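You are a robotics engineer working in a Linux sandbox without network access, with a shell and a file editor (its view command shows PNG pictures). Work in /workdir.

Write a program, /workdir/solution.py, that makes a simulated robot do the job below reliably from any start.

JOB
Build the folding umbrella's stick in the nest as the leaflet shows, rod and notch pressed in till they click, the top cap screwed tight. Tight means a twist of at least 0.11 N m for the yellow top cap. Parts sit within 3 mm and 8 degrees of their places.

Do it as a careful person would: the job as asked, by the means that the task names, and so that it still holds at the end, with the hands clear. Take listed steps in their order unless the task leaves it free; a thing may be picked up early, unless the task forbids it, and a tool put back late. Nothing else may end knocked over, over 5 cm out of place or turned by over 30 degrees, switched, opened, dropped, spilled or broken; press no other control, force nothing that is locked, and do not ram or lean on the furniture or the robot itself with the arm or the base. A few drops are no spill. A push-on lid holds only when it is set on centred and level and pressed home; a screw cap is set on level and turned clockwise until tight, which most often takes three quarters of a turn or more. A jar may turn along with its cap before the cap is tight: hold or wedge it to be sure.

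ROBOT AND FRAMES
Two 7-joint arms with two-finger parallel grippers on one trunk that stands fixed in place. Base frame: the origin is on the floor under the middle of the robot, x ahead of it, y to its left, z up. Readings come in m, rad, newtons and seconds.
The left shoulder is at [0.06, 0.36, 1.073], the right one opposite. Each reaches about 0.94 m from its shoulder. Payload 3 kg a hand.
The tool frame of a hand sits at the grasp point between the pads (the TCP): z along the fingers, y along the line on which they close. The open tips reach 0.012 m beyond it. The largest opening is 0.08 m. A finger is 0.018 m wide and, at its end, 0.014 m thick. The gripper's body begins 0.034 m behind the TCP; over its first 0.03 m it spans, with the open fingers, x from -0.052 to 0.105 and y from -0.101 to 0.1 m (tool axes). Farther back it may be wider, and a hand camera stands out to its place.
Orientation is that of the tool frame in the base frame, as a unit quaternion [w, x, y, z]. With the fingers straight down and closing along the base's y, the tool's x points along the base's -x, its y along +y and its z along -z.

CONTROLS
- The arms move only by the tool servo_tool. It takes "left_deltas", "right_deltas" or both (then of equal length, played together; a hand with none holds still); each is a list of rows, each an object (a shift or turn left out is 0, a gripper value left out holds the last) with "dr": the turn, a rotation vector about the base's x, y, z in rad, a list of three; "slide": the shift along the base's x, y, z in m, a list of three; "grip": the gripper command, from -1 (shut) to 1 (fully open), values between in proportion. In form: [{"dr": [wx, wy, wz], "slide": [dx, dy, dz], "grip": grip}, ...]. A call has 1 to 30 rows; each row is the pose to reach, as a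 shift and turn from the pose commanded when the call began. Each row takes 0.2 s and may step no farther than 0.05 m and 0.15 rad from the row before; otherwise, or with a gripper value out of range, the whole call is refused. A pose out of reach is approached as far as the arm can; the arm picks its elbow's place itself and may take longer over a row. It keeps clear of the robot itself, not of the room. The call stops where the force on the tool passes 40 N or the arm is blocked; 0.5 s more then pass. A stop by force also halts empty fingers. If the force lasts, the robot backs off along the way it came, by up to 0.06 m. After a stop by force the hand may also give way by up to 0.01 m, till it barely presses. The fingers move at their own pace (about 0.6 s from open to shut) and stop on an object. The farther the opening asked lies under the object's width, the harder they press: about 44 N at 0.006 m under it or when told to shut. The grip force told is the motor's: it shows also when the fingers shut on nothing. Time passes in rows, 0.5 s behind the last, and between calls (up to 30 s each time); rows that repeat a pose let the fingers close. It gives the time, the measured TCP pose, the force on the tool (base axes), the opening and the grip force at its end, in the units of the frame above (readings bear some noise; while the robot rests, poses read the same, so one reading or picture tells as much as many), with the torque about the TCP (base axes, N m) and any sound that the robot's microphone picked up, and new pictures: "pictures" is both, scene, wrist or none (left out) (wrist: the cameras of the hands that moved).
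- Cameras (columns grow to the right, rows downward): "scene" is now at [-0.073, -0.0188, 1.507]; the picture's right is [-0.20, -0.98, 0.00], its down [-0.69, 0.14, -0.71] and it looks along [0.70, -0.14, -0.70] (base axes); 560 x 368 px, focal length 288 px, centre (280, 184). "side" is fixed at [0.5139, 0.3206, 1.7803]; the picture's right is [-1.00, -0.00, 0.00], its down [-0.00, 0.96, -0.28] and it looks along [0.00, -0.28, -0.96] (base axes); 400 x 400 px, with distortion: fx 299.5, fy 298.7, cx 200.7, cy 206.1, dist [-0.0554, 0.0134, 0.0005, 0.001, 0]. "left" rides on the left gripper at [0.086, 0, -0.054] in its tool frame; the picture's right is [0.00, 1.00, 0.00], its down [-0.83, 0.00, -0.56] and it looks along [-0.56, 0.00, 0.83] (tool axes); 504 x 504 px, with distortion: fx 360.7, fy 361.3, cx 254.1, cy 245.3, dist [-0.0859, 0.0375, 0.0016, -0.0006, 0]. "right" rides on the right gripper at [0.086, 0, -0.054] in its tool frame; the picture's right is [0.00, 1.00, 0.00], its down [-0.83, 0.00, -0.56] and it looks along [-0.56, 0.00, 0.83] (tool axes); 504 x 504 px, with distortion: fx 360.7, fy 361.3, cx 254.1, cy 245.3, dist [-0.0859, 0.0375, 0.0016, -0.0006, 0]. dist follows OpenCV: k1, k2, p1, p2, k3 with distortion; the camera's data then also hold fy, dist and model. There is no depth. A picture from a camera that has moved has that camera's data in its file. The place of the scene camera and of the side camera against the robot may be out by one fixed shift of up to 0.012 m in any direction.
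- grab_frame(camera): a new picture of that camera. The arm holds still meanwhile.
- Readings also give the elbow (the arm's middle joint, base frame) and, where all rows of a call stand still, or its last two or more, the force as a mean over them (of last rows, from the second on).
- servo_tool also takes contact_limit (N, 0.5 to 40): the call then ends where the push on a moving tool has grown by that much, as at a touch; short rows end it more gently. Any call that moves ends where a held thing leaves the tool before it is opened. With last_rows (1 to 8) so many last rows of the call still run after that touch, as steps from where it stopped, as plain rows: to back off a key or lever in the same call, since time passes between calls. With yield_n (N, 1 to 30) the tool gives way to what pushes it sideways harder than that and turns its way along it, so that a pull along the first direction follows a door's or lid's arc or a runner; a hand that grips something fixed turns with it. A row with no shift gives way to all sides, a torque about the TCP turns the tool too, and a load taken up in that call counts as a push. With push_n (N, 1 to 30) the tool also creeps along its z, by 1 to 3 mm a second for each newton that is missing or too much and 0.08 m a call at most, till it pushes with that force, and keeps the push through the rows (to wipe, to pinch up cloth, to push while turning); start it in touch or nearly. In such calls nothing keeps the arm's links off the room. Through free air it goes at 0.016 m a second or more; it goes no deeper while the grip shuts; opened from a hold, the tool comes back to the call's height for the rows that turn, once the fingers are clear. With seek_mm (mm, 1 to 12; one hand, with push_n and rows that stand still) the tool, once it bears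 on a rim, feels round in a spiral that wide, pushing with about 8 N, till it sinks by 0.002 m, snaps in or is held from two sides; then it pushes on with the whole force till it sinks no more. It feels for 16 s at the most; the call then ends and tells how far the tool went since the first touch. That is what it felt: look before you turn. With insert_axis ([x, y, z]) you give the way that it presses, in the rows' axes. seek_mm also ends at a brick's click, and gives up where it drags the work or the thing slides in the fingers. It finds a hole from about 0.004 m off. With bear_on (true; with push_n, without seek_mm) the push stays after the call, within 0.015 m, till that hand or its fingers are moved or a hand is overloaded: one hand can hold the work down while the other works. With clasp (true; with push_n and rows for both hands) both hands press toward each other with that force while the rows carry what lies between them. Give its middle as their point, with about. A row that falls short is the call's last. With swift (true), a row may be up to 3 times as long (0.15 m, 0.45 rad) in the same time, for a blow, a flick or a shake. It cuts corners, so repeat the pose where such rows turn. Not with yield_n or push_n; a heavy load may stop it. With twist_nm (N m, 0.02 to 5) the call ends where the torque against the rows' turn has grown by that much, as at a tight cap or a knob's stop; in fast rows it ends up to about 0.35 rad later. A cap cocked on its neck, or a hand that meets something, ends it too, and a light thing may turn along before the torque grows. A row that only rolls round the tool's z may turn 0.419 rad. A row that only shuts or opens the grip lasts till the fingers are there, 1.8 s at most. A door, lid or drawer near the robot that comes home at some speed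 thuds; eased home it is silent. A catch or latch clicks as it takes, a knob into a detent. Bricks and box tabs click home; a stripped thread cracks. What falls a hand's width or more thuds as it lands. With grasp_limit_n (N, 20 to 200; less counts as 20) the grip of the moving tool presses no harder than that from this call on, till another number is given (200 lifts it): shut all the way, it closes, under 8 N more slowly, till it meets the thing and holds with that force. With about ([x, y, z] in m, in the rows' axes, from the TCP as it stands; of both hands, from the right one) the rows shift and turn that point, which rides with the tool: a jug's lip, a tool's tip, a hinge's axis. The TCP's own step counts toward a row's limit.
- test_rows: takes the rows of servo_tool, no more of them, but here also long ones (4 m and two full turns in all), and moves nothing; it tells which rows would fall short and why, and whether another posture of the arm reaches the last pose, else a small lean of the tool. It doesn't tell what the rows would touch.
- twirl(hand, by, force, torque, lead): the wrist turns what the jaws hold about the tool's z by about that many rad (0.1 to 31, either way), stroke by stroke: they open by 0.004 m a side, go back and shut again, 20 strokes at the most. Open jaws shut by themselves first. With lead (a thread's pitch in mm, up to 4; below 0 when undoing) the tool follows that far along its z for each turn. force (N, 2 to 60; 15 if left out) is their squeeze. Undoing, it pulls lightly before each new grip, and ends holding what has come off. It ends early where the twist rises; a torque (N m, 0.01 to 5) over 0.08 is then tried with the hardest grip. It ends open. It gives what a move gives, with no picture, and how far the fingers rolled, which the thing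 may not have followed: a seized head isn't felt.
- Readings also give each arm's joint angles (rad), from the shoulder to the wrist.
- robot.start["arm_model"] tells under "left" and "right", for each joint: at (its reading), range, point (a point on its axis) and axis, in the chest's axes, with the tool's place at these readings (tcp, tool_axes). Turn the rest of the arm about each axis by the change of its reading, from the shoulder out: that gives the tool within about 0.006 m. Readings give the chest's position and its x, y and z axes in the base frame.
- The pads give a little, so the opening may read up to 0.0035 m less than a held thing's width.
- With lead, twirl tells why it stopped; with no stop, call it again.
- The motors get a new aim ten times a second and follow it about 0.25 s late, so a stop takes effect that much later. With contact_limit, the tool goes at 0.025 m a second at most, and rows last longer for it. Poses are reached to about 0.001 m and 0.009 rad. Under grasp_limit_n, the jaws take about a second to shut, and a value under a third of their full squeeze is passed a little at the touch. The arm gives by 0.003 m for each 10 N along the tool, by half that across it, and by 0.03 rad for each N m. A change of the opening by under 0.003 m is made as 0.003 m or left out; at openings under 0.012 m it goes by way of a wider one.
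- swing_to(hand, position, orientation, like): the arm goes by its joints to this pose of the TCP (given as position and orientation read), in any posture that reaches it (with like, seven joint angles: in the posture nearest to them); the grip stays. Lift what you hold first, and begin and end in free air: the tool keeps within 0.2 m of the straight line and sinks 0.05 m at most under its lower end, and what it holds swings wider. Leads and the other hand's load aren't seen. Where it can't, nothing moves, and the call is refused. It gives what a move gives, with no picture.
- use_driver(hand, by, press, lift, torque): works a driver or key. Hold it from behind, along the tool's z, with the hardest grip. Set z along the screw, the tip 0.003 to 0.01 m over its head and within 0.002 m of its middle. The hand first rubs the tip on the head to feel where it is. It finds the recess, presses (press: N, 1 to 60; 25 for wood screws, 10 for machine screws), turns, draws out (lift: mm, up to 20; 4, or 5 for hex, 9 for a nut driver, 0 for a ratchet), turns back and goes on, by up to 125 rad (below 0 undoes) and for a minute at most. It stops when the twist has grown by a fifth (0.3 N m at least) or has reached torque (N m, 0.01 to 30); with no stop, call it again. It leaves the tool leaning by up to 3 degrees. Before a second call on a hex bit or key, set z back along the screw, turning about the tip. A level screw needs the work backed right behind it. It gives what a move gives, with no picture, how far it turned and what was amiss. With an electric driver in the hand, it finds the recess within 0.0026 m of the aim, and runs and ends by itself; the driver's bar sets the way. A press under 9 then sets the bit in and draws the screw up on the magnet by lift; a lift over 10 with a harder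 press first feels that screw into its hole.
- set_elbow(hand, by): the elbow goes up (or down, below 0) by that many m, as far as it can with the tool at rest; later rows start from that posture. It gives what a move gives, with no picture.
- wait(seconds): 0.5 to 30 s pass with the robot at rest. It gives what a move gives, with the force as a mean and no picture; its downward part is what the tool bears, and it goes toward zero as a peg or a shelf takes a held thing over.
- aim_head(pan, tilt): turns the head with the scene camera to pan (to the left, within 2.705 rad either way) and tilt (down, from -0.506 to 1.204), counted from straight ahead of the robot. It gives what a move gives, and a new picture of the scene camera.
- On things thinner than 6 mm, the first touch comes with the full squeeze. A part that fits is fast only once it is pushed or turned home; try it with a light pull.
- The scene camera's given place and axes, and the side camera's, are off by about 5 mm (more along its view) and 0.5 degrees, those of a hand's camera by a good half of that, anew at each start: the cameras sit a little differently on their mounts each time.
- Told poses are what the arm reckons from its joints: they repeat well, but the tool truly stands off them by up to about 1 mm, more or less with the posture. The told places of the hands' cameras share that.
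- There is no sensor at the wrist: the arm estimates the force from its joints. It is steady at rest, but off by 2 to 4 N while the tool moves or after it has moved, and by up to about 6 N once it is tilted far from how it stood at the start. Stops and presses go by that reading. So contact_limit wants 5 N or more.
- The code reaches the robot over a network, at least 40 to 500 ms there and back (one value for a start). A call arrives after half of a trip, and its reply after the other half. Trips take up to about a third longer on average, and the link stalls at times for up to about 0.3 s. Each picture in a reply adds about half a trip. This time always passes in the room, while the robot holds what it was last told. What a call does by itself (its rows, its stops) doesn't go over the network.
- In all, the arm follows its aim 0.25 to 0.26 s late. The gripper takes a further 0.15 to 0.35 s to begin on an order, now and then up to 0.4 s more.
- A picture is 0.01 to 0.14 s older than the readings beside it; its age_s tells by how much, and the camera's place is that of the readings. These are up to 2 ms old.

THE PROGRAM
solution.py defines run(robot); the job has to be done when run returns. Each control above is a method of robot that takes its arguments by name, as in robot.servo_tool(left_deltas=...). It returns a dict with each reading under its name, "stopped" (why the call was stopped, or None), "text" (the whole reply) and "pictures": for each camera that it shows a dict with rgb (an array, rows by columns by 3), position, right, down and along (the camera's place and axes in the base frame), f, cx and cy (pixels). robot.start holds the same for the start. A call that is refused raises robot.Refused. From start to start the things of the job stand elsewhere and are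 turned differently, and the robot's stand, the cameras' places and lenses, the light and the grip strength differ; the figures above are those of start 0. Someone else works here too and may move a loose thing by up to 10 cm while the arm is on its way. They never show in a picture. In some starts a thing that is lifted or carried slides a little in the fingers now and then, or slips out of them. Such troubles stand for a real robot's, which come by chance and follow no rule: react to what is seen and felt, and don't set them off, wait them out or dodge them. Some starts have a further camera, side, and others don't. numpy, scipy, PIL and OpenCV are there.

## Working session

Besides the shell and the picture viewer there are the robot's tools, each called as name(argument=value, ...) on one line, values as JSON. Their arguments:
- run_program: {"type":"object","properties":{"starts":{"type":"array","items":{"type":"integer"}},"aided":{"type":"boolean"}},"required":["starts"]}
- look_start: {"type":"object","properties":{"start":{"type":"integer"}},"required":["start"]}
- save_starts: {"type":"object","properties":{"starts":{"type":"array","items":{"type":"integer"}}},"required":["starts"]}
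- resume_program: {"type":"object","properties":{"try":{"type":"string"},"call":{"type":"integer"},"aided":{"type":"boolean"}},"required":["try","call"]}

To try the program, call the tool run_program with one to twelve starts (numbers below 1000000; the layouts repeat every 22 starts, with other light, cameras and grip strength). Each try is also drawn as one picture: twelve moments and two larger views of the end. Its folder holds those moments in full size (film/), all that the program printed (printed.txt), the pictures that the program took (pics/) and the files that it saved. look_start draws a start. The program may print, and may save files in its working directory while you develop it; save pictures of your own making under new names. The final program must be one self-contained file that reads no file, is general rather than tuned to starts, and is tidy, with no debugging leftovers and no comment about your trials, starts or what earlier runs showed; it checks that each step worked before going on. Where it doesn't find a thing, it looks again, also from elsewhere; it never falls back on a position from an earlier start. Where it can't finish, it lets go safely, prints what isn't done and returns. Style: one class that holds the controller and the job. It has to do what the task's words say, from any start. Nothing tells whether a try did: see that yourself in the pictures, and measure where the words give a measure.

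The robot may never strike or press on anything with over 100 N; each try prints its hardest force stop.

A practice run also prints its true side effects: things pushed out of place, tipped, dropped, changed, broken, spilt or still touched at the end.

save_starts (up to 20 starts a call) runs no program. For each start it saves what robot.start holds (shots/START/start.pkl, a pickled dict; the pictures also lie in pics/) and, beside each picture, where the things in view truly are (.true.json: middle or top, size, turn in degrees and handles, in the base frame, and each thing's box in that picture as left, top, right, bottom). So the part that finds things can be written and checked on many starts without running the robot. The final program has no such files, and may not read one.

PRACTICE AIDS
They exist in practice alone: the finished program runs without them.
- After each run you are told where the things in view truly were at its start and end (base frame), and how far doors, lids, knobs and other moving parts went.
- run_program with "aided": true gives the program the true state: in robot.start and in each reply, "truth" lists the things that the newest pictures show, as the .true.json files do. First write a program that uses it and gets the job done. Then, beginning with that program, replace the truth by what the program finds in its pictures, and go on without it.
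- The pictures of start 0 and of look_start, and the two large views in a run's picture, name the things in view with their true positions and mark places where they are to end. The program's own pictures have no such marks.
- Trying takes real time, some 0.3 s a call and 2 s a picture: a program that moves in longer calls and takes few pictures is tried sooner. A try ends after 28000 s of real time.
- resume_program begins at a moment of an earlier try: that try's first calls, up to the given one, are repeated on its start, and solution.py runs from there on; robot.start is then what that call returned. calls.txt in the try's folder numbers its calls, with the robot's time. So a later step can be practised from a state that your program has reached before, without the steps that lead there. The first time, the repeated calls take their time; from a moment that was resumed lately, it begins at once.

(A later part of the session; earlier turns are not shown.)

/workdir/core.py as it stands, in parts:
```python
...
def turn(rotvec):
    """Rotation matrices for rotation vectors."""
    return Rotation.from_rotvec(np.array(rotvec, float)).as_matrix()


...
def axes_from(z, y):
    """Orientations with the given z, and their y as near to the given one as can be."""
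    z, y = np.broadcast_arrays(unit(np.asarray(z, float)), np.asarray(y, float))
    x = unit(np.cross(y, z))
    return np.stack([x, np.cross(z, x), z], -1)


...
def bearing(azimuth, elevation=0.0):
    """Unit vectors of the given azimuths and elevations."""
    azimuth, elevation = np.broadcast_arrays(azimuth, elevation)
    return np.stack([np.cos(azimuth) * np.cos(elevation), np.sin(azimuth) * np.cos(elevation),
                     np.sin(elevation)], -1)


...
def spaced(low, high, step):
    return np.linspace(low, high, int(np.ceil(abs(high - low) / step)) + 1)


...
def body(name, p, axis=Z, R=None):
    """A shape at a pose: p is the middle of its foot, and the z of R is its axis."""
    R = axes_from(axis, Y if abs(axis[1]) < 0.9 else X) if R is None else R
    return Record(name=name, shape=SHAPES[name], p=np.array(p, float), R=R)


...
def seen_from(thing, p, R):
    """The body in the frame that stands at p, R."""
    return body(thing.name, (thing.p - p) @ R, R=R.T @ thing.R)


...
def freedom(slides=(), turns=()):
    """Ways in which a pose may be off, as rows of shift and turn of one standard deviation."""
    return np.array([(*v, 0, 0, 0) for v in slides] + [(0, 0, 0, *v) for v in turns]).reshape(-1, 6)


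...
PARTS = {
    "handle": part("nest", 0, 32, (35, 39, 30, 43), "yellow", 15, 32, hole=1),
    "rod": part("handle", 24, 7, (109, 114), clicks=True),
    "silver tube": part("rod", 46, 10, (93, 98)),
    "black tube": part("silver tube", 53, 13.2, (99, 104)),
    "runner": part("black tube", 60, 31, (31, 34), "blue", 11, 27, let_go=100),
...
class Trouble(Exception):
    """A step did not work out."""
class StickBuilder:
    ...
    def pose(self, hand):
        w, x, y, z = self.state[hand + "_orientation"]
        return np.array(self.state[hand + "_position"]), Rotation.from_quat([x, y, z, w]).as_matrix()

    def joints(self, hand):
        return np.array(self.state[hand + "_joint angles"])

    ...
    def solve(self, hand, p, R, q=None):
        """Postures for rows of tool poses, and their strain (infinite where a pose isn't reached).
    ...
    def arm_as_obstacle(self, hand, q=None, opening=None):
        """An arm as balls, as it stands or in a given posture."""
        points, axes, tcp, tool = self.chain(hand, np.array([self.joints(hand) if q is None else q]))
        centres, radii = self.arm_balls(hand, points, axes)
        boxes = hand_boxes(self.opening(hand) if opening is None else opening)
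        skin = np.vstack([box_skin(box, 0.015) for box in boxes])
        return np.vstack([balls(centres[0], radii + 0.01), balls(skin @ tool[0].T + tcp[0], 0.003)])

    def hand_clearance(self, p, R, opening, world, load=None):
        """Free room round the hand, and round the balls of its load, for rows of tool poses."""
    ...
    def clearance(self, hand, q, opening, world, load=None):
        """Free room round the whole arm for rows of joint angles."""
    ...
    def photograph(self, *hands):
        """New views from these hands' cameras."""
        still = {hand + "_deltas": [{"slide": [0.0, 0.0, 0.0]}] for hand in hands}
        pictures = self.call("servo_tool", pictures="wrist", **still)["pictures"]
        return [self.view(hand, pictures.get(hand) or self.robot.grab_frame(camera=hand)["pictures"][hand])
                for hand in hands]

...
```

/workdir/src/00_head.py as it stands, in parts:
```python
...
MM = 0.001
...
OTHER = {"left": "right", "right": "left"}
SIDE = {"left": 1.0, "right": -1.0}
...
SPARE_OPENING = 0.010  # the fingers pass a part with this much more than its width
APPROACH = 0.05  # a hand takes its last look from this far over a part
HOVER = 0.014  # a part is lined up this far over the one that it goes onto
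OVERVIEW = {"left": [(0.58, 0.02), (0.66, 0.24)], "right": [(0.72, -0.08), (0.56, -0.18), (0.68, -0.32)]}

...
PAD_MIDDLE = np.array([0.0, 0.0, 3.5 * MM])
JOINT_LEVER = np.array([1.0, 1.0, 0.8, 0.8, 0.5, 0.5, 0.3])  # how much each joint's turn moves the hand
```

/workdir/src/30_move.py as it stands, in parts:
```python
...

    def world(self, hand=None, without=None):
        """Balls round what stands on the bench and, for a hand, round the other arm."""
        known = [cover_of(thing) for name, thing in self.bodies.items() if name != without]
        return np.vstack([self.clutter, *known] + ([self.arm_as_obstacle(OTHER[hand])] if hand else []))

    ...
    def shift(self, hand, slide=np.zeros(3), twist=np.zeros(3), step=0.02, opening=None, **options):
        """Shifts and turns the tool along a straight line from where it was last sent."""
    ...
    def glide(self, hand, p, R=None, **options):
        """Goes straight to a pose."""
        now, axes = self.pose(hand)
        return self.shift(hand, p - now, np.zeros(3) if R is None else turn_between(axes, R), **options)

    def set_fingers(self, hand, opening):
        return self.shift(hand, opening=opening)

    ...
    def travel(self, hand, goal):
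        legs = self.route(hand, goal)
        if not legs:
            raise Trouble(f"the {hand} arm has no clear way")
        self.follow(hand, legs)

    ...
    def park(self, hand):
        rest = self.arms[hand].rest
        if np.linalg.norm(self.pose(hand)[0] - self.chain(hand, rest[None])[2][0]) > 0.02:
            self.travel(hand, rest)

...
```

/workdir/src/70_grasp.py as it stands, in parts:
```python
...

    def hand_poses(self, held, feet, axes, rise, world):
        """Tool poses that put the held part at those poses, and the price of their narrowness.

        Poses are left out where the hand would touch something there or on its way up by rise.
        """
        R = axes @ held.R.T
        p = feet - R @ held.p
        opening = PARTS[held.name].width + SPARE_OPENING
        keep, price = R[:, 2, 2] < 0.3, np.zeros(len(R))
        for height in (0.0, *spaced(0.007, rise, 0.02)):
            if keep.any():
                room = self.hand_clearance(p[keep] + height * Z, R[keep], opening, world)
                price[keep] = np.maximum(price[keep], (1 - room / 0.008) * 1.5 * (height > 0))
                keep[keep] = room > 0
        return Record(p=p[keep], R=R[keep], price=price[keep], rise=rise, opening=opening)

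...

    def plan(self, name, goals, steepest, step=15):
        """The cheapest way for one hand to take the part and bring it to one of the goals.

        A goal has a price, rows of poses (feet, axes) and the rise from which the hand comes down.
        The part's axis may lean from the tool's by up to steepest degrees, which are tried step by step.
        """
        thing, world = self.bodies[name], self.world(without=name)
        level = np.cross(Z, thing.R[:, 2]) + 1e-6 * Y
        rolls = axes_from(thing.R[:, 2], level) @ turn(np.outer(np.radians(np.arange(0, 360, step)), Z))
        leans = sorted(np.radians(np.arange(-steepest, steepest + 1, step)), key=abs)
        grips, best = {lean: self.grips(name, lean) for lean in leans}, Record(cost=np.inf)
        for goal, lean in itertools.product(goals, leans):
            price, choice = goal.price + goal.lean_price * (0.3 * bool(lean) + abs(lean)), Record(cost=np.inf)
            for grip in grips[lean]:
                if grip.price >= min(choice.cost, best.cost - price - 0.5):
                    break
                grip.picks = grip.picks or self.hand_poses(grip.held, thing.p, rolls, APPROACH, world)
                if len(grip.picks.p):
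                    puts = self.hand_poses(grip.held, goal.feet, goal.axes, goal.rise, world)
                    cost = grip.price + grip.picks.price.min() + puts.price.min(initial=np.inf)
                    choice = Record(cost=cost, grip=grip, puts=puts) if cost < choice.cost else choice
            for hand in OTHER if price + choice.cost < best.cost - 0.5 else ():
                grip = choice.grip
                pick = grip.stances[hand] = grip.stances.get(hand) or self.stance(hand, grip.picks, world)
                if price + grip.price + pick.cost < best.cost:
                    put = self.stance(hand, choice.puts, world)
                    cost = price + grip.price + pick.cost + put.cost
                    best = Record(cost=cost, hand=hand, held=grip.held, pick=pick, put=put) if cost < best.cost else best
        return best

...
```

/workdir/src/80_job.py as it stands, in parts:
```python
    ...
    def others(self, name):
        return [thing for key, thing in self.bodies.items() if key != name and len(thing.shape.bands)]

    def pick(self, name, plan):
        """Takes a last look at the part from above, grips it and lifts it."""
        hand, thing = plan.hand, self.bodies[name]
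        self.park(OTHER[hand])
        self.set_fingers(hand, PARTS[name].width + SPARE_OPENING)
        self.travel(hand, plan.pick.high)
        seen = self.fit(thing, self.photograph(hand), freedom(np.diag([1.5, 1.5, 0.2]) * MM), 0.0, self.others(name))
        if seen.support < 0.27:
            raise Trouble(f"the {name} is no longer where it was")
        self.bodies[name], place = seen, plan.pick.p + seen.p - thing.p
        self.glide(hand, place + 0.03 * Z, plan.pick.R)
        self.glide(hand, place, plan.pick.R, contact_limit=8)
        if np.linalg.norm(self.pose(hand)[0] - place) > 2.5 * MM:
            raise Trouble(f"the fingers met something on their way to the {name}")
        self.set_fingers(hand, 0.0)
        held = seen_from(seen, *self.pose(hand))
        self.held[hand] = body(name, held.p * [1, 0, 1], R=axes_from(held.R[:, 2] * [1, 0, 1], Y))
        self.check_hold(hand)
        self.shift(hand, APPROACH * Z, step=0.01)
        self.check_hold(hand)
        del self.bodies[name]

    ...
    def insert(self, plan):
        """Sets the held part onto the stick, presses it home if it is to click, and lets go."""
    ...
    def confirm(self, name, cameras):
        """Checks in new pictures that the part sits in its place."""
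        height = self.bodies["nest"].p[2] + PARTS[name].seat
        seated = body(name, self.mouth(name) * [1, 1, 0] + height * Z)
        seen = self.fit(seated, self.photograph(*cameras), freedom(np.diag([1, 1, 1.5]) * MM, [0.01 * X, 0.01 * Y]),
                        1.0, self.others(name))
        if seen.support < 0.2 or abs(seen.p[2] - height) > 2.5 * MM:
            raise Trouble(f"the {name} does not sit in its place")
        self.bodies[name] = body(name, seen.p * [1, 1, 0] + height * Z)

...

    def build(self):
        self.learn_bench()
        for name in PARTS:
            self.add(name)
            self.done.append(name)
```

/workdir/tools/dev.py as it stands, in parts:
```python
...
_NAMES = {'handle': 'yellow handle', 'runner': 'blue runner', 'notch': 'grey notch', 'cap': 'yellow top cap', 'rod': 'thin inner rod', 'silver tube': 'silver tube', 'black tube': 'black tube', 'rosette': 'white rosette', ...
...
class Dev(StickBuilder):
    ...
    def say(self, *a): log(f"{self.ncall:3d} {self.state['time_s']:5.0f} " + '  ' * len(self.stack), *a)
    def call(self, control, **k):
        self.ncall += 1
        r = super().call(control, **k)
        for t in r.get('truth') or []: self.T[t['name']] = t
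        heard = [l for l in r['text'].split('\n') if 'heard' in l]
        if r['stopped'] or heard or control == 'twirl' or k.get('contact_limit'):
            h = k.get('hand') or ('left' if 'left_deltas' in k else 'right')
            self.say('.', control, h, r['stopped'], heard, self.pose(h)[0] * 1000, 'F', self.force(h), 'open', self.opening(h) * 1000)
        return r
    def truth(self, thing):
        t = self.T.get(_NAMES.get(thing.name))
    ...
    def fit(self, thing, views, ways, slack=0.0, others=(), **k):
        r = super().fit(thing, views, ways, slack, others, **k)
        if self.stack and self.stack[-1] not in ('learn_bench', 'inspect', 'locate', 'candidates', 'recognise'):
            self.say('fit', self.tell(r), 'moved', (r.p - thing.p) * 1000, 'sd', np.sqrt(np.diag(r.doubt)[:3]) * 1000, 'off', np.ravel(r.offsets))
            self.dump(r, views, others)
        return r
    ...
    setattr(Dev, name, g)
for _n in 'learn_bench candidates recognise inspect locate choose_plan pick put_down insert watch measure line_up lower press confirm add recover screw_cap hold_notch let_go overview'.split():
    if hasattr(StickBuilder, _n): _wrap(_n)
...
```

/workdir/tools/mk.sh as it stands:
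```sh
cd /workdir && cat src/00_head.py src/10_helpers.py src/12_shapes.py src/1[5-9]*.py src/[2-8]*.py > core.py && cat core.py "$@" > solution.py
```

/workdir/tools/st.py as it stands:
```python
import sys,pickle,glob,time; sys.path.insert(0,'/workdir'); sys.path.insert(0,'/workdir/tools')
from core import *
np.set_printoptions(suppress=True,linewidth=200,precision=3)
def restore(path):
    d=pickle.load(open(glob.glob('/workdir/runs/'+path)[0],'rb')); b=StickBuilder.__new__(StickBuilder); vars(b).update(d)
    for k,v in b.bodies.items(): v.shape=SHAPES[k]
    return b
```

```bash
cd /workdir && python3 - <<'EOF'
s=open('src/70_grasp.py').read()
a=s.index('    def hand_poses'); b=s.index('    def plan(')
s=s[:a]+'''    def hand_poses(self, held, feet, axes, way_out, world):
        """Tool poses that put the held part at those poses, and the price of their narrowness.

        Poses are left out where the hand would touch something there or on its way out.
        """
        R = axes @ held.R.T
        p, way_out = feet - R @ held.p, np.broadcast_to(way_out, (len(R), 3))
        opening = PARTS[held.name].width + SPARE_OPENING
        keep, price, length = R[:, 2, 2] < 0.3, np.zeros(len(R)), np.linalg.norm(way_out[0])
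        for share in (0.0, *spaced(0.007, length, 0.02) / length):
            if keep.any():
                room = self.hand_clearance((p + share * way_out)[keep], R[keep], opening, world)
                price[keep] = np.maximum(price[keep], (1 - room / 0.008) * 1.5 * (share > 0))
                keep[keep] = room > 0
        return Record(p=p[keep], R=R[keep], price=price[keep], way_out=way_out[keep], opening=opening)

    def stance(self, hand, poses, world):
        """The arm's cheapest way to take one of the tool poses: its postures there and before it."""
        if not len(poses.p):
            return Record(cost=np.inf)
        there, strain = self.solve(hand, poses.p, poses.R)
        before, early_strain = self.solve(hand, poses.p + poses.way_out, poses.R, there)
        cost = np.maximum(strain, early_strain) + poses.price
        cost += 0.1 * np.linalg.norm((before - self.arms[hand].rest) * JOINT_LEVER, axis=1)
        for k in np.argsort(cost)[:np.isfinite(cost).sum()]:
            if self.clearance(hand, np.array([there[k], before[k]]), poses.opening, world).min() > 0:
                return Record(cost=cost[k], hand=hand, p=poses.p[k], R=poses.R[k], way_out=poses.way_out[k],
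                              there=there[k], before=before[k])
        return Record(cost=np.inf)

'''+s[b:]
s=s.replace("thing.p, rolls, APPROACH, world)","thing.p, rolls, APPROACH * Z, world)").replace("goal.axes, goal.rise, world)","goal.axes, goal.rise * Z, world)")
s+='''
    def turning_stances(self, hand, world):
        """Ways for a hand to stand over the cap with room for its strokes, the cheapest first."""
        R = axes_from(-Z, bearing(np.arange(24) * np.pi / 12))
        p = np.tile(self.bodies["cap"].p + CAP_GRIP * Z, (len(R), 1))
        opening = PARTS["cap"].width + SPARE_OPENING
        there, cost = self.solve(hand, p, R)
        before, swept, room = self.solve(hand, p + APPROACH * Z, R, there)[0], [], np.inf
        for roll in STROKE:
            q, strain = self.solve(hand, p, R @ turn(roll * Z), there)
            cost, room = np.maximum(cost, strain), np.minimum(room, self.clearance(hand, q, opening, world))
            swept.append(q)
        cost = np.where(room > 0, cost + 2 * np.maximum(0, 1 - room / 0.01), np.inf)
        return [Record(cost=cost[k], hand=hand, p=p[k], R=R[k], way_out=APPROACH * Z, there=there[k],
                       before=before[k], swept=[q[k] for q in swept])
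                for k in np.argsort(cost)[:np.isfinite(cost).sum()]]

    def screw_plan(self):
        """Stances in which one hand turns the cap while the other holds the notch from the side."""
        world, best = self.world(without=("notch", "rosette", "cap")), Record(cost=np.inf)
        axes = turn(np.outer(np.arange(48) * np.pi / 24, Z))
        for hand in OTHER:
            for turner in self.turning_stances(hand, world)[:6]:
                arm = [self.arm_as_obstacle(hand, q, PARTS["cap"].width + SPARE_OPENING) for q in turner.swept]
                taken = np.vstack([world, *arm])
                for short in (0.0, 4 * MM) if turner.cost < best.cost - 0.5 else ():
                    held = body("notch", PAD_MIDDLE + short * Z - SKIRT_GRIP * X, R=axes_from(-X, Y))
                    poses = self.hand_poses(held, self.bodies["notch"].p, axes, -0.04 * (axes @ held.R.T)[:, :, 2], taken)
                    holder = self.stance(OTHER[hand], poses, taken)
                    if turner.cost + holder.cost + 200 * short < best.cost:
                        best = Record(cost=turner.cost + holder.cost + 200 * short, turner=turner, holder=holder)
        if np.isinf(best.cost):
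            raise Trouble("the hands can't get at the notch and the cap together")
        return best
'''
open('src/70_grasp.py','w').write(s)
s=open('src/30_move.py').read()
s=s.replace("def world(self, hand=None, without=None)","def world(self, hand=None, without=())").replace("if name != without]","if name not in without]")
open('src/30_move.py','w').write(s)
for f in ('60_look','70_grasp'):
    s=open(f'src/{f}.py').read().replace("without=name)","without=[name])"); open(f'src/{f}.py','w').write(s)
s=open('src/80_job.py').read().replace(".high",".before").replace(".low]",".there]"); open('src/80_job.py','w').write(s)
s=open('src/00_head.py').read()
s=s.replace("OVERVIEW =","""CAP_GRIP = 0.0135  # height of the turning hand's TCP over the cap's foot
SKIRT_GRIP = 0.001  # the middle of the holding hand's pads is this far under the notch's foot
STROKE = (-0.9, -0.45, 0.0, 0.45, 0.9)  # rolls that the turning hand passes through
OVERVIEW =""")
open('src/00_head.py','w').write(s)
EOF
sh tools/mk.sh tools/dev.py; cat > /tmp/b.py <<'EOF'
import sys; sys.path.insert(0,'/workdir/tools')
from st import *
b=restore('017*/state_133_runner.pkl')
n0=b.bodies['nest'].p.copy(); cl=b.clutter.copy()
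for nx,ny,dx,dy in [(.72,.03,-.031,.325),(.77,.23,-.025,.297),(.77,.23,-.035,.333),(.72,.23,-.03,.29),(.67,.23,-.032,.29),(.77,.08,-.049,.29),(.67,.03,-.018,.29),(.72,.18,-.03,.29)]:
    p=np.array([nx,ny,.738]); b.bodies={'nest':body('nest',p,R=turn(-np.pi/2*Z)),'leaflet':body('leaflet',[nx+dx,ny+dy,.72])}
    b.clutter=cl+[*(p-n0),0]
    for k in PARTS: b.bodies[k]=body(k,p+PARTS[k].seat*Z)
    t=time.time()
    try:
        r=b.screw_plan(); print(nx,ny,f'{r.cost:.2f}',r.turner.hand,f'{r.turner.cost:.2f} x',r.turner.R[:2,0],f'holder {r.holder.cost:.2f} z',r.holder.R[:,2],'x',r.holder.R[2,0].round(1),r.holder.p,r.holder.there,f'{time.time()-t:.1f}s')
    except Trouble as e: print(nx,ny,e,[len(b.turning_stances(h,b.world(without=("notch","rosette","cap")))) for h in OTHER])
EOF
python3 /tmp/b.py
```

```text
0.72 0.03 2.79 left 1.74 x [-0.259  0.966] holder 0.25 z [-0.259  0.966  0.   ] x -1.0 [0.722 0.023 0.89 ] [ 0.083  1.17   0.288  1.117  1.326  1.451 -2.248] 9.1s
0.77 0.23 the hands can't get at the notch and the cap together [0, 0]
0.77 0.23 the hands can't get at the notch and the cap together [16, 0]
0.72 0.23 the hands can't get at the notch and the cap together [0, 0]
0.67 0.23 the hands can't get at the notch and the cap together [0, 0]
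0.77 0.08 the hands can't get at the notch and the cap together [0, 0]
0.67 0.03 6.07 right 1.73 x [-0.259 -0.966] holder 3.54 z [0.383 0.924 0.   ] x -1.0 [0.667 0.023 0.89 ] [ 1.301  1.449 -0.955  1.049 -0.448  1.574  2.023] 1.5s
0.72 0.18 the hands can't get at the notch and the cap together [0, 0]
```

```bash
cd /workdir && sed -n 45,51p runs/017_start0/calls.txt; cat > /tmp/e.py <<'EOF'

np.set_printoptions(suppress=True, linewidth=220, precision=2)
def run(robot):
    s=dict(robot.start)
    def yaw(s):
        w,x,y,z=s['right_orientation']; R=Rotation.from_quat([x,y,z,w]).as_matrix(); return np.arctan2(R[1,0],R[0,0])
    R0=s['right_orientation']; y0=yaw(s)
    for by in (0.15,0.3,0.6,0.9,1.2,1.5,2.0,3.0,6.0):
        t=s['time_s']; s=robot.twirl(hand='right',by=by,force=15,torque=0.15,lead=0.8)
        d=(y0-yaw(s)+np.pi)%(2*np.pi)-np.pi
        print(by,f"roll {d:.2f} q7 {s['right_joint angles'][6]} dt {s['time_s']-t:.1f}",[l for l in s['text'].split('\n') if 'roll' in l or 'strok' in l],s['stopped'],s['right_position'],s['right_opening'])
        s=robot.servo_tool(right_deltas=[{'dr':[0,0,float(d*k/20)]} for k in range(1,21)])
EOF
sh tools/mk.sh /tmp/e.py
```

```text
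45 93.2 s servo_tool
46 95.6 s swing_to
47 96.4 s servo_tool
48 97.6 s servo_tool
49 99.6 s servo_tool
50 101.0 s servo_tool
51 102.8 s servo_tool
```

resume_program(try="017_start0", call=49)

```text
start 0: the program ran to its end; ended at 222 s after 18 calls; force stops 0; side effects: none; picture: runs/018_start0/film.png
truly, at the start (base frame, m): yellow handle middle [0.574, -0.312, 0.743], turned 70.0 degrees; silver tube middle [0.76, -0.156, 0.784], turned -95.0 degrees; black tube middle [0.754, -0.215, 0.787], turned -95.0 degrees; blue runner middle [0.692, -0.278, 0.75], turned -107.0 degrees; white rosette middle [0.677, -0.209, 0.744], turned -95.0 degrees; thin inner rod middle [0.765, -0.096, 0.792], turned -95.0 degrees; grey notch middle [0.729, -0.353, 0.735], turned -63.0 degrees; yellow top cap middle [0.563, -0.159, 0.728], turned 45.0 degrees; handle nest middle [0.72, 0.03, 0.736], turned -90.0 degrees; stick leaflet middle [0.689, 0.355, 0.853], turned -84.0 degrees; stick parts board middle [0.717, -0.182, 0.737], turned -95.0 degrees; stretcher middle [0.828, 0.189, 0.721], turned to 0.0 degrees (shut 0.0, open 165.0)
truly, at the end (base frame, m): yellow handle middle [0.613, -0.347, 0.743], turned -106.0 degrees; silver tube middle [0.76, -0.156, 0.784], turned -95.0 degrees; black tube middle [0.754, -0.215, 0.787], turned -95.0 degrees; blue runner middle [0.692, -0.278, 0.75], turned -107.0 degrees; white rosette middle [0.677, -0.209, 0.744], turned -95.0 degrees; thin inner rod middle [0.765, -0.096, 0.792], turned -95.0 degrees; grey notch middle [0.729, -0.353, 0.735], turned -63.0 degrees; yellow top cap middle [0.563, -0.159, 0.728], turned 45.0 degrees; stick parts board middle [0.717, -0.182, 0.737], turned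 -95.0 degrees; handle of the blue end nippers middle [0.854, -0.243, 0.725], turned to 15.0 degrees (shut 0.0, open 15.0); blue end nippers middle [0.872, -0.25, 0.725], turned -118.0 degrees; stick leaflet middle [0.689, 0.355, 0.853], turned -84.0 degrees; handle nest middle [0.72, 0.03, 0.736], turned -90.0 degrees; single notch middle [0.905, -0.07, 0.726], turned -60.0 degrees; yellow tub middle [1.02, -0.32, 0.753], turned -90.0 degrees; single notch middle [0.905, -0.025, 0.726], turned -75.0 degrees
truly, parts that move: stretcher turns from 0 (shut) to 165 (open) degrees: 0 at the start, 0 to 0 on the way, 0 at the end; stretcher turns from 0 (shut) to 165 (open) degrees: 0 at the start, 0 to 0 on the way, 0 at the end; stretcher turns from 0 (shut) to 165 (open) degrees: 0 at the start, 0 to 0 on the way, 0 at the end; stretcher turns from 0 (shut) to 165 (open) degrees: 0 at the start, 0 to 0 on the way, 0 at the end; handle of the blue end nippers turns from 0 (shut) to 15 (open) degrees: 15 at the start, 15 to 15 on the way, 15 at the end; stretcher turns from 0 (shut) to 165 (open) degrees: 0 at the start, 0 to 0 on the way, 0 at the end
0.15 roll 0.15 q7 -0.572 dt 5.4 ['fingers rolled: 0.157', 'strokes: 1'] None [0.6147, -0.3476, 0.7597] 0.0485
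0.3 roll 0.30 q7 -0.45 dt 6.1 ['fingers rolled: 0.297', 'strokes: 1'] None [0.6149, -0.3477, 0.7599] 0.0485
0.6 roll 0.60 q7 -0.183 dt 6.5 ['fingers rolled: 0.593', 'strokes: 1'] None [0.6151, -0.3475, 0.7596] 0.0488
0.9 roll 0.90 q7 0.084 dt 7.3 ['fingers rolled: 0.908', 'strokes: 1'] None [0.6151, -0.3472, 0.7593] 0.0485
1.2 roll 1.20 q7 0.377 dt 7.8 ['fingers rolled: 1.204', 'strokes: 2'] None [0.6152, -0.3469, 0.7591] 0.0485
1.5 roll 1.51 q7 0.639 dt 8.1 ['fingers rolled: 1.501', 'strokes: 2'] None [0.6152, -0.3469, 0.7592] 0.0485
2.0 roll 2.00 q7 1.044 dt 8.9 ['fingers rolled: 2.007', 'strokes: 2'] None [0.6142, -0.3464, 0.759] 0.0485
3.0 roll 3.00 q7 1.869 dt 9.3 ['fingers rolled: 3.002', 'strokes: 2'] None [0.6141, -0.347, 0.7588] 0.0485
6.0 roll 2.86 q7 1.789 dt 20.9 ['fingers rolled: 6.004', 'strokes: 3'] None [0.6137, -0.3471, 0.7585] 0.0485
```

```bash
cd /workdir && python3 - <<'EOF'
s=open('src/70_grasp.py').read()
a=s.index('    def turning_stances')
s=s[:a]+'''    def turning_stances(self, hand, world):
        """Ways for a hand to stand over the cap with room for a stroke, the cheapest first."""
        step = np.pi / 12
        R = axes_from(-Z, bearing(np.arange(24) * step))
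        p = np.tile(self.bodies["cap"].p + CAP_GRIP * Z, (len(R), 1))
        swept, cost, stances = [self.solve(hand, p, R)[0]], 0.0, []
        before = self.solve(hand, p + APPROACH * Z, R, swept[0])[0]
        for stroke in np.arange(8) * step:
            q, strain = self.solve(hand, p, R @ turn(stroke * Z), swept[-1])
            room = self.clearance(hand, q, TWIRL_OPENING, world)
            free = (room > 0) & (q[:, 6] > self.arms[hand].low[6] + 0.6) & (q[:, 6] < self.arms[hand].high[6] - 0.6)
            cost = np.maximum(cost, np.where(free, strain + 3 * np.maximum(0, 1 - room / 0.01), np.inf))
            swept.append(q)
            stances += [Record(cost=cost[k] + 1.5 / stroke, hand=hand, p=p[k], R=R[k], way_out=APPROACH * Z,
                               stroke=stroke, before=before[k], swept=[q[k] for q in swept[1:]])
                        for k in np.flatnonzero(np.isfinite(cost)) if stroke > step]
        return sorted(stances, key=lambda stance: stance.cost)

    def screw_plan(self):
        """Stances in which one hand turns the cap while the other holds the notch from the side."""
        world, best = self.world(without=("notch", "rosette", "cap")), Record(cost=np.inf)
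        axes = turn(np.outer(np.arange(48) * np.pi / 24, Z))
        for hand in OTHER:
            for turner in self.turning_stances(hand, world)[:12:3]:
                taken = np.vstack([world, *[self.arm_as_obstacle(hand, q, TWIRL_OPENING) for q in turner.swept[::2]]])
                for short in (0.0, 4 * MM):
                    price = turner.cost + 250 * short
                    if price < best.cost - 0.5:
                        held = body("notch", PAD_MIDDLE + short * Z - SKIRT_GRIP * X, R=axes_from(-X, Y))
                        way_out = -0.04 * axes @ held.R[2]
                        holder = self.stance(OTHER[hand], self.hand_poses(
                            held, self.bodies["notch"].p, axes, way_out, taken), taken)
                        if price + holder.cost < best.cost:
                            best = Record(cost=price + holder.cost, turner=turner, holder=holder)
        if np.isinf(best.cost):
            raise Trouble("the hands can't get at the notch and the cap together")
        return best
'''
open('src/70_grasp.py','w').write(s)
s=open('src/00_head.py').read()
s=s.replace("STROKE = (-0.9, -0.45, 0.0, 0.45, 0.9)  # rolls that the turning hand passes through\n","TWIRL_OPENING = 0.04  # the fingers open this far between strokes on the cap\n")
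open('src/00_head.py','w').write(s)
EOF
sh tools/mk.sh tools/dev.py; sed -i 's/{r.turner.cost:.2f} x/{r.turner.cost:.2f} stroke {r.turner.stroke:.2f} q7 {r.turner.swept[0][6]:.2f} {r.turner.swept[-1][6]:.2f} x/' /tmp/b.py; python3 /tmp/b.py;  python3 - <<'EOF'
import sys; sys.path.insert(0,'/workdir/tools')
from st import *
b=restore('017*/state_133_runner.pkl')
for h in OTHER: a=b.arms[h]; print(h,a.low,a.high,a.axis[6],a.tool[:,2])
EOF
```

```text
0.72 0.03 2.74 left 2.51 stroke 0.79 q7 1.43 0.69 x [-0.5   -0.866] holder 0.23 z [0.259 0.966 0.   ] x -1.0 [0.719 0.027 0.89 ] [ 0.029  0.913  0.397  1.601  1.86   1.018 -2.644] 2.5s
0.77 0.23 5.72 left 1.93 stroke 0.79 q7 1.41 0.68 x [-0.259 -0.966] holder 2.79 z [0.383 0.924 0.   ] x -1.0 [0.767 0.223 0.89 ] [ 0.469  1.434  0.481  0.622  1.792  0.573 -2.403] 1.2s
0.77 0.23 5.04 left 1.17 stroke 1.31 q7 1.41 0.19 x [-0.259 -0.966] holder 2.87 z [0.383 0.924 0.   ] x -1.0 [0.767 0.223 0.89 ] [ 0.469  1.434  0.481  0.622  1.792  0.573 -2.403] 2.9s
0.72 0.23 2.22 left 1.93 stroke 0.79 q7 1.42 0.69 x [-0.259 -0.966] holder 0.28 z [0.259 0.966 0.   ] x -1.0 [0.719 0.227 0.89 ] [ 0.374  1.244  0.487  0.998  1.848  0.703 -2.53 ] 1.1s
0.67 0.23 2.37 left 2.10 stroke 0.79 q7 1.45 0.70 x [-0.259 -0.966] holder 0.26 z [0. 1. 0.] x -1.0 [0.67  0.227 0.89 ] [ 0.365  1.166  0.409  1.138  1.68   0.937 -2.412] 1.4s
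0.77 0.08 the hands can't get at the notch and the cap together [0, 0]
0.67 0.03 3.10 left 2.89 stroke 0.52 q7 1.45 0.96 x [-0.5   -0.866] holder 0.22 z [0.259 0.966 0.   ] x -1.0 [0.669 0.027 0.89 ] [ 0.057  0.796  0.356  1.8    1.967  1.08  -2.738] 2.5s
0.72 0.18 2.20 left 1.94 stroke 0.79 q7 1.47 0.74 x [-0.259 -0.966] holder 0.26 z [0. 1. 0.] x -1.0 [0.72  0.176 0.89 ] [ 0.306  1.223  0.374  1.029  1.587  1.016 -2.312] 1.0s
left [-2.862 -1.728 -2.862  0.52  -2.862 -0.576 -3.648] [2.862 1.728 2.862 3.037 2.862 3.124 2.077] [-0.  0.  1.] [ 0. -0. -1.]
right [-2.862 -1.728 -2.862  0.52  -2.862 -0.576 -3.648] [2.862 1.728 2.862 3.037 2.862 3.124 2.077] [ 0.001 -0.    -1.   ] [ 0.001 -0.    -1.   ]
```

```bash
cd /workdir && grep -n -B8 -A8 "twirl" runs/011_start0/solution.py | cut -c1-220 | tail -30; grep -h -B3 -A2 "## twirl" runs/011_start0/log.txt runs/011_start0/printed.txt 2>/dev/null| cut -c1-160 | head -14
```

```text
104-    lower(b,h,align(b,h,'yellow top cap','grey notch',R),R,0.02,'cap')
105-    b.pic('left','c1'); short(b)
106-    c=np.array(tr(b,'black tube')['centre']); c[2]=0.865
107-    a=np.radians(15); z=np.array([np.cos(a),0,-np.sin(a)]); RL=frame(z,[0,1,0])
108-    b.go('left',c-0.15*z,RL,grip=G(0.04),hold=1); b.go('left',c-0.003*z,RL,v=0.02,hold=2)
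109-    grip(b,'left',0)
110-    b.pic('scene','s'); b.pic('right','r'); short(b)
111-    for k in range(10):
112:        r=b.up(robot.twirl(hand=h,by=1.5,force=15,torque=0.14,lead=1.0)); rep(b,r,h,'twirl'); log(r['right_joint angles'],r['left_ft_torque'],r['left_ft_force'])
113-        b.pic('right',f't{k}'); short(b)
114-        if r['stopped'] or r['fingers rolled']<1.4: break
left go [0.7171 0.03   0.8658] err [-0.1 -0.2 -0.1] 0.46 F [1.7, -4.2, -4.7] open 0.04 q [1.529, 1.59, -1.208, 1.909, 0.257, -0.396, 1.328] None
## grip t 207.8 p [0.717, 0.03, 0.8652] F [2.1, -3.8, -4.7] T [0.09, -0.29, 0.29] open 0.012 gf 43.9 []
     handle z0.738 yaw 70.0 t0 | tube z0.784 yaw -93.0 t0 | tube z0.791 yaw -93.0 t0 | rosette z0.732 yaw 143.0 t180 | notch z0.891 yaw -59.0 t0 | cap z0.917 ya
## twirl t 215.3 p [0.7194, 0.03, 0.9308] F [0.7, -2.8, 0.0] T [0.16, 0.32, -0.02] open 0.0382 gf 0.0 ['fingers rolled: 1.501', 'strokes: 2']
[0.244, 0.916, 0.476, 1.115, -0.401, 1.194, 0.632] [0.15, -0.44, 0.42] [2.0, -4.4, -5.8]
     handle z0.738 yaw 70.0 t0 | tube z0.784 yaw -93.0 t0 | tube z0.791 yaw -93.0 t0 | rosette z0.732 yaw 143.0 t180 | notch z0.891 yaw -59.0 t0 | cap z0.917 ya
## twirl t 230.7 p [0.7196, 0.0301, 0.9307] F [2.1, -0.5, 0.5] T [-0.09, 0.37, 0.18] open 0.0385 gf 0.1 ['fingers rolled: 1.501', 'strokes: 2']
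[0.314, 0.89, 0.356, 1.122, -0.297, 1.173, 1.047] [0.18, -0.31, 0.42] [-0.8, -5.0, -3.1]
     handle z0.738 yaw 70.0 t0 | tube z0.784 yaw -93.0 t0 | tube z0.791 yaw -93.0 t0 | rosette z0.732 yaw 143.0 t180 | notch z0.891 yaw -59.0 t0 | cap z0.916 ya
## twirl t 246.1 p [0.7201, 0.0301, 0.9304] F [1.4, -1.6, -0.4] T [-0.11, 0.26, 0.02] open 0.0382 gf 0.1 ['fingers rolled: 1.501', 'strokes: 2']
[0.384, 0.878, 0.241, 1.119, -0.195, 1.166, 1.456] [0.14, -0.28, 0.42] [1.1, -4.2, -3.6]
     handle z0.738 yaw 70.0 t0 | tube z0.784 yaw -95.0 t0 | tube z0.791 yaw -93.0 t0 | rosette z0.732 yaw 143.0 t180 | notch z0.891 yaw -59.0 t0 | cap z0.916 ya
## twirl t 269.0 p [0.7196, 0.0303, 0.9305] F [-0.8, -0.9, 1.6] T [-0.01, 0.09, -0.02] open 0.0385 gf 0.0 ['fingers rolled: 1.501', 'strokes: 2']
[0.358, 0.881, 0.281, 1.121, -0.227, 1.169, 0.874] [0.24, -0.46, 0.52] [-1.0, -5.2, -5.6]
```

```bash
cd /workdir && python3 - <<'EOF'
s=open('src/70_grasp.py').read()
s=s.replace("""            free = (room > 0) & (q[:, 6] > self.arms[hand].low[6] + 0.6) & (q[:, 6] < self.arms[hand].high[6] - 0.6)
""","""            wrist_room = np.where(SIDE[hand] > 0, q[:, 6] - self.arms[hand].low[6], self.arms[hand].high[6] - q[:, 6])
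            free = (room > 0) & (wrist_room > 0.5)
""")
open('src/70_grasp.py','w').write(s)
EOF
sh tools/mk.sh tools/dev.py; cat >> /tmp/b.py <<'EOF'
p=np.array([.77,.08,.738]); b.bodies={'nest':body('nest',p,R=turn(-np.pi/2*Z)),'leaflet':body('leaflet',[.721,.379,.72])}
b.clutter=cl+[*(p-n0),0]
for k in PARTS: b.bodies[k]=body(k,p+PARTS[k].seat*Z)
W=b.world(without=("notch","rosette","cap"))
R=axes_from(-Z,bearing(np.arange(24)*np.pi/12)); P=np.tile(b.bodies['cap'].p+CAP_GRIP*Z,(24,1))
q,s=b.solve('left',P,R); print(np.c_[R[:,:2,0],q[:,6],s,b.clearance('left',q,.04,W)*1000,b.hand_clearance(P,R,.04,W)*1000].round(1).tolist())
EOF
python3 /tmp/b.py | cut -c1-1200
```

```text
0.72 0.03 2.01 left 1.78 stroke 1.31 q7 1.79 0.57 x [-0. -1.] holder 0.23 z [0.259 0.966 0.   ] x -1.0 [0.719 0.027 0.89 ] [ 0.029  0.913  0.397  1.601  1.86   1.018 -2.644] 2.4s
0.77 0.23 5.26 left 1.47 stroke 1.05 q7 1.60 0.63 x [-0. -1.] holder 2.79 z [0.383 0.924 0.   ] x -1.0 [0.767 0.223 0.89 ] [ 0.469  1.434  0.481  0.622  1.792  0.573 -2.403] 2.4s
0.77 0.23 the hands can't get at the notch and the cap together [102, 0]
0.72 0.23 1.75 left 1.46 stroke 1.31 q7 1.76 0.54 x [ 0.259 -0.966] holder 0.28 z [0.259 0.966 0.   ] x -1.0 [0.719 0.227 0.89 ] [ 0.374  1.244  0.487  0.998  1.848  0.703 -2.53 ] 1.3s
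0.67 0.23 1.80 left 1.54 stroke 1.31 q7 1.77 0.56 x [ 0.259 -0.966] holder 0.26 z [0. 1. 0.] x -1.0 [0.67  0.227 0.89 ] [ 0.365  1.166  0.409  1.138  1.68   0.937 -2.412] 1.8s
0.77 0.08 2.49 left 2.23 stroke 0.79 q7 1.76 1.02 x [-0. -1.] holder 0.25 z [0.131 0.991 0.   ] x -1.0 [0.77  0.077 0.89 ] [ 0.139  1.154  0.385  1.159  1.616  1.023 -2.375] 1.4s
0.67 0.03 2.07 left 1.86 stroke 1.05 q7 1.78 0.81 x [-0. -1.] holder 0.22 z [0.259 0.966 0.   ] x -1.0 [0.669 0.027 0.89 ] [ 0.057  0.796  0.356  1.8    1.967  1.08  -2.738] 1.3s
0.72 0.18 1.76 left 1.49 stroke 1.05 q7 1.65 0.68 x [-0. -1.] holder 0.27 z [0.259 0.966 0.   ] x -1.0 [0.719 0.177 0.89 ] [ 0.259  1.131  0.485  1.217  1.885  0.78  -2.602] 0.9s
[[0.0, 1.0, -1.2, 0.0, -23.0, -23.0], [-0.3, 1.0, -0.9, 0.0, -12.7, -12.7], [-0.5, 0.9, -0.7, 0.0, 8.9, 8.9], [-0.7, 0.7, -0.4, 0.0, 15.8, 15.8], [-0.9, 0.5, -0.1, 0.0, -7.9, -7.9], [-1.0, 0.3, 0.1, 0.0, -23.0, -23.0], [-1.0, 0.0, 0.4, 0.0, -21.3, -21.3], [-1.0, -0.3, 0.6, 0.0, -22.6, -22.6], [-0.9, -0.5, 0.9, 0.0, 1.6, 1.6], [-0.7, -0.7, 1.1, 0.0, 21.6, 21.6], [-0.5, -0.9, 1.4, 0.0, 21.6, 21.6], [-0.3, -1.0, 1.6, 0.0, 21.7, 21.7], [-0.0, -1.0, 1.8, 0.3, 21.5, 21.5], [0.3, -1.0, 1.9, 1.6, 21.7, 21.7], [0.5, -0.9, -3.5, 1.8, 21.6, 21.6], [0.7, -0.7, -3.4, 0.4, 15.8, 15.8], [0.9, -0.5, -3.2, 0.0, -7.9, -7.9], [1.0, -0.3, -3.0, 0.0, -23.0, -23.0], [1.0, -0.0, -2.7, 0.0, -21.3, -21.3], [1.0, 0.3, -2.5, 0.0, -22.6, -22.6], [0.9, 0.5, -2.2, 0.0, 1.6, 1.6], [0.7, 0.7, -2.0, 0.0, 21.6, 21.6], [0.5, 0.9, -1.7, 0.0, 5.7, 5.7], [0.3, 1.0, -1.5, 0.0, -20.9, -20.9]]
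```

```bash
cd /workdir && python3 - <<'EOF'
s=open('src/70_grasp.py').read()
a=s.index('    def stance('); b=s.index('    def plan(')
s=s[:a]+'''    def stances(self, hand, poses, world):
        """The arm's ways to take the tool poses, the cheapest first: its postures there and before."""
        if not len(poses.p):
            return
        there, strain = self.solve(hand, poses.p, poses.R)
        before, early_strain = self.solve(hand, poses.p + poses.way_out, poses.R, there)
        cost = np.maximum(strain, early_strain) + poses.price
        cost += 0.1 * np.linalg.norm((before - self.arms[hand].rest) * JOINT_LEVER, axis=1)
        for k in np.argsort(cost)[:np.isfinite(cost).sum()]:
            if self.clearance(hand, np.array([there[k], before[k]]), poses.opening, world).min() > 0:
                yield Record(cost=cost[k], hand=hand, p=poses.p[k], R=poses.R[k], way_out=poses.way_out[k],
                             opening=poses.opening, there=there[k], before=before[k])

    def stance(self, hand, poses, world):
        return next(self.stances(hand, poses, world), Record(cost=np.inf))

'''+s[b:]
s=s.replace("stroke=stroke, before=before[k],","opening=TWIRL_OPENING, stroke=stroke, before=before[k],\n                              ")
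a=s.index('    def screw_plan')
s=s[:a]+'''    def holding_stances(self, hand, world):
        """Ways for a hand to hold the notch's skirt from the side, camera down, the cheapest first."""
        axes, stances = turn(np.outer(np.arange(48) * np.pi / 24, Z)), []
        for short, pitch in itertools.product((0.0, 4 * MM), (0.0, 0.1, -0.1)):
            up = turn(pitch * Y) @ -X
            held = body("notch", PAD_MIDDLE + short * Z + SKIRT_GRIP * up, R=axes_from(up, Y))
            poses = self.hand_poses(held, self.bodies["notch"].p, axes, -0.04 * axes @ held.R[2], world)
            poses.price += 250 * short + 8 * abs(pitch)
            stances += itertools.islice(self.stances(hand, poses, world), 8)
        return sorted(stances, key=lambda stance: stance.cost)

    def screw_plan(self):
        """Stances in which one hand turns the cap while the other holds the notch."""
        world, best = self.world(without=("notch", "rosette", "cap")), Record(cost=np.inf)
        for hand in OTHER:
            turners = self.turning_stances(hand, world)
            holders = self.holding_stances(OTHER[hand], world) if turners else []
            for turner in turners:
                useful = [holder for holder in holders if turner.cost + holder.cost < best.cost]
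                if useful:
                    taken = np.vstack([self.arm_as_obstacle(hand, q, TWIRL_OPENING) for q in turner.swept])
                    room = self.clearance(OTHER[hand], np.array([one.there for one in useful]), TWIRL_OPENING, taken)
                    if room.max() > 0:
                        holder = useful[np.argmax(room > 0)]
                        best = Record(cost=turner.cost + holder.cost, turner=turner, holder=holder)
        if np.isinf(best.cost):
            raise Trouble("the hands can't get at the notch and the cap together")
        return best
'''
open('src/70_grasp.py','w').write(s)

s=open('src/80_job.py').read()
a=s.index('    def pick('); b=s.index('        held = seen_from(seen')
s=s[:a]+'''    def reach_for(self, name, stance):
        """Takes a last look at a part and brings the open fingers round it. Gives the TCP's place."""
        hand, thing = stance.hand, self.bodies[name]
        self.set_fingers(hand, stance.opening)
        self.travel(hand, stance.before)
        seen = self.fit(thing, self.photograph(hand), freedom(np.diag([1.5, 1.5, 0.2]) * MM), 0.0, self.others(name))
        if seen.support < 0.22:
            raise Trouble(f"the {name} is no longer where it was")
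        self.bodies[name], place = seen, stance.p + seen.p - thing.p
        self.glide(hand, place + 0.6 * stance.way_out, stance.R)
        self.glide(hand, place, stance.R, contact_limit=8)
        if np.linalg.norm(self.pose(hand)[0] - place) > 2.5 * MM:
            self.shift(hand, stance.way_out)
            raise Trouble(f"the fingers met something on their way to the {name}")
        return place

    def pick(self, name, plan):
        """Grips the part and lifts it."""
        hand = plan.hand
        self.park(OTHER[hand])
        self.reach_for(name, plan.pick)
        self.set_fingers(hand, 0.0)
'''+s[b:].replace("held = seen_from(seen,","held = seen_from(self.bodies[name],")
s=s.replace("abs(seen.p[2] - height) > 2.5 * MM","abs(seen.p[2] - height) > 3.5 * MM")
a=s.index('    def build(')
s=s[:a]+'''    def screw_cap(self):
        """Screws the cap tight while the other hand keeps the notch from turning."""
        plan = self.screw_plan()
        turner, holder = plan.turner, plan.holder
        self.park(turner.hand)
        self.reach_for("notch", holder)
        self.set_fingers(holder.hand, 0.0)
        if self.opening(holder.hand) < 0.015:
            raise Trouble("the notch is not held")
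        place, turned, tight = self.reach_for("cap", turner), 0.0, 0
        while tight < 2 and turned < 45:
            reply = self.call("twirl", hand=turner.hand, by=turner.stroke, force=15, torque=TIGHT, lead=PITCH / MM)
            turned += reply["fingers rolled"]
            tight = tight + 1 if "torque asked for" in reply["text"] else 0
            self.glide(turner.hand, place - min(turned * PITCH / (2 * np.pi), 4 * MM) * Z, turner.R)
        self.shift(turner.hand, turner.way_out)
        self.set_fingers(holder.hand, holder.opening)
        self.shift(holder.hand, holder.way_out)
        for hand in (turner.hand, holder.hand):
            self.park(hand)

'''+s[a:]+'''        self.screw_cap()
'''
open('src/80_job.py','w').write(s)
s=open('src/00_head.py').read()
s=s.replace("OVERVIEW =","""PITCH = 0.001  # of the cap's thread
TIGHT = 0.16  # the twist to which the cap is screwed, N m
OVERVIEW =""",1)
open('src/00_head.py','w').write(s)
s=open('tools/dev.py').read()
s=s.replace("""'open', self.opening(h) * 1000)""","""'open', self.opening(h) * 1000)
            if control == 'twirl': self.say('   ', [l for l in r['text'].split('\\n') if 'roll' in l or 'strok' in l or 'twist' in l], 'q7', self.joints(h)[6], 'T', r[h + '_ft_torque'][2], r[OTHER[h] + '_ft_torque'][2], [(n[:3], self.T[_NAMES[n]]['centre'][2], self.T[_NAMES[n]].get('yaw')) for n in ('cap', 'notch') if _NAMES[n] in self.T])""")
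s=s.replace("hold_notch let_go","reach_for let_go")
open('tools/dev.py','w').write(s)
EOF
sh tools/mk.sh tools/dev.py; python3 /tmp/b.py | head -8 | cut -c1-200
```

```text
0.72 0.03 2.01 left 1.78 stroke 1.31 q7 1.79 0.57 x [-0. -1.] holder 0.24 z [0.5   0.866 0.   ] x -1.0 [0.718 0.027 0.89 ] [ 0.056  0.848  0.409  1.707  2.244  0.923 -2.886] 4.5s
0.77 0.23 5.26 left 1.47 stroke 1.05 q7 1.60 0.63 x [-0. -1.] holder 3.79 z [0.383 0.924 0.   ] x -1.0 [0.767 0.223 0.89 ] [ 0.469  1.434  0.481  0.622  1.792  0.573 -2.403] 2.7s
0.77 0.23 4.97 left 1.18 stroke 1.31 q7 1.60 0.38 x [-0. -1.] holder 3.79 z [0.383 0.924 0.   ] x -1.0 [0.767 0.223 0.89 ] [ 0.469  1.434  0.481  0.622  1.792  0.573 -2.403] 3.4s
0.72 0.23 1.75 left 1.46 stroke 1.31 q7 1.76 0.54 x [ 0.259 -0.966] holder 0.28 z [0.259 0.966 0.   ] x -1.0 [0.719 0.227 0.89 ] [ 0.374  1.244  0.487  0.998  1.848  0.703 -2.53 ] 2.8s
0.67 0.23 1.81 left 1.54 stroke 1.31 q7 1.77 0.56 x [ 0.259 -0.966] holder 0.28 z [0.259 0.966 0.   ] x -1.0 [0.669 0.227 0.89 ] [ 0.311  1.113  0.538  1.269  2.001  0.72  -2.73 ] 3.0s
0.77 0.08 2.49 left 2.23 stroke 0.79 q7 1.76 1.02 x [-0. -1.] holder 0.25 z [0.131 0.991 0.   ] x -1.0 [0.77  0.077 0.89 ] [ 0.139  1.154  0.385  1.159  1.616  1.023 -2.375] 3.1s
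0.67 0.03 2.07 left 1.86 stroke 1.05 q7 1.78 0.81 x [-0. -1.] holder 0.22 z [0.259 0.966 0.   ] x -1.0 [0.669 0.027 0.89 ] [ 0.057  0.796  0.356  1.8    1.967  1.08  -2.738] 4.2s
0.72 0.18 1.76 left 1.49 stroke 1.05 q7 1.65 0.68 x [-0. -1.] holder 0.27 z [0.259 0.966 0.   ] x -1.0 [0.719 0.177 0.89 ] [ 0.259  1.131  0.485  1.217  1.885  0.78  -2.602] 2.6s
```

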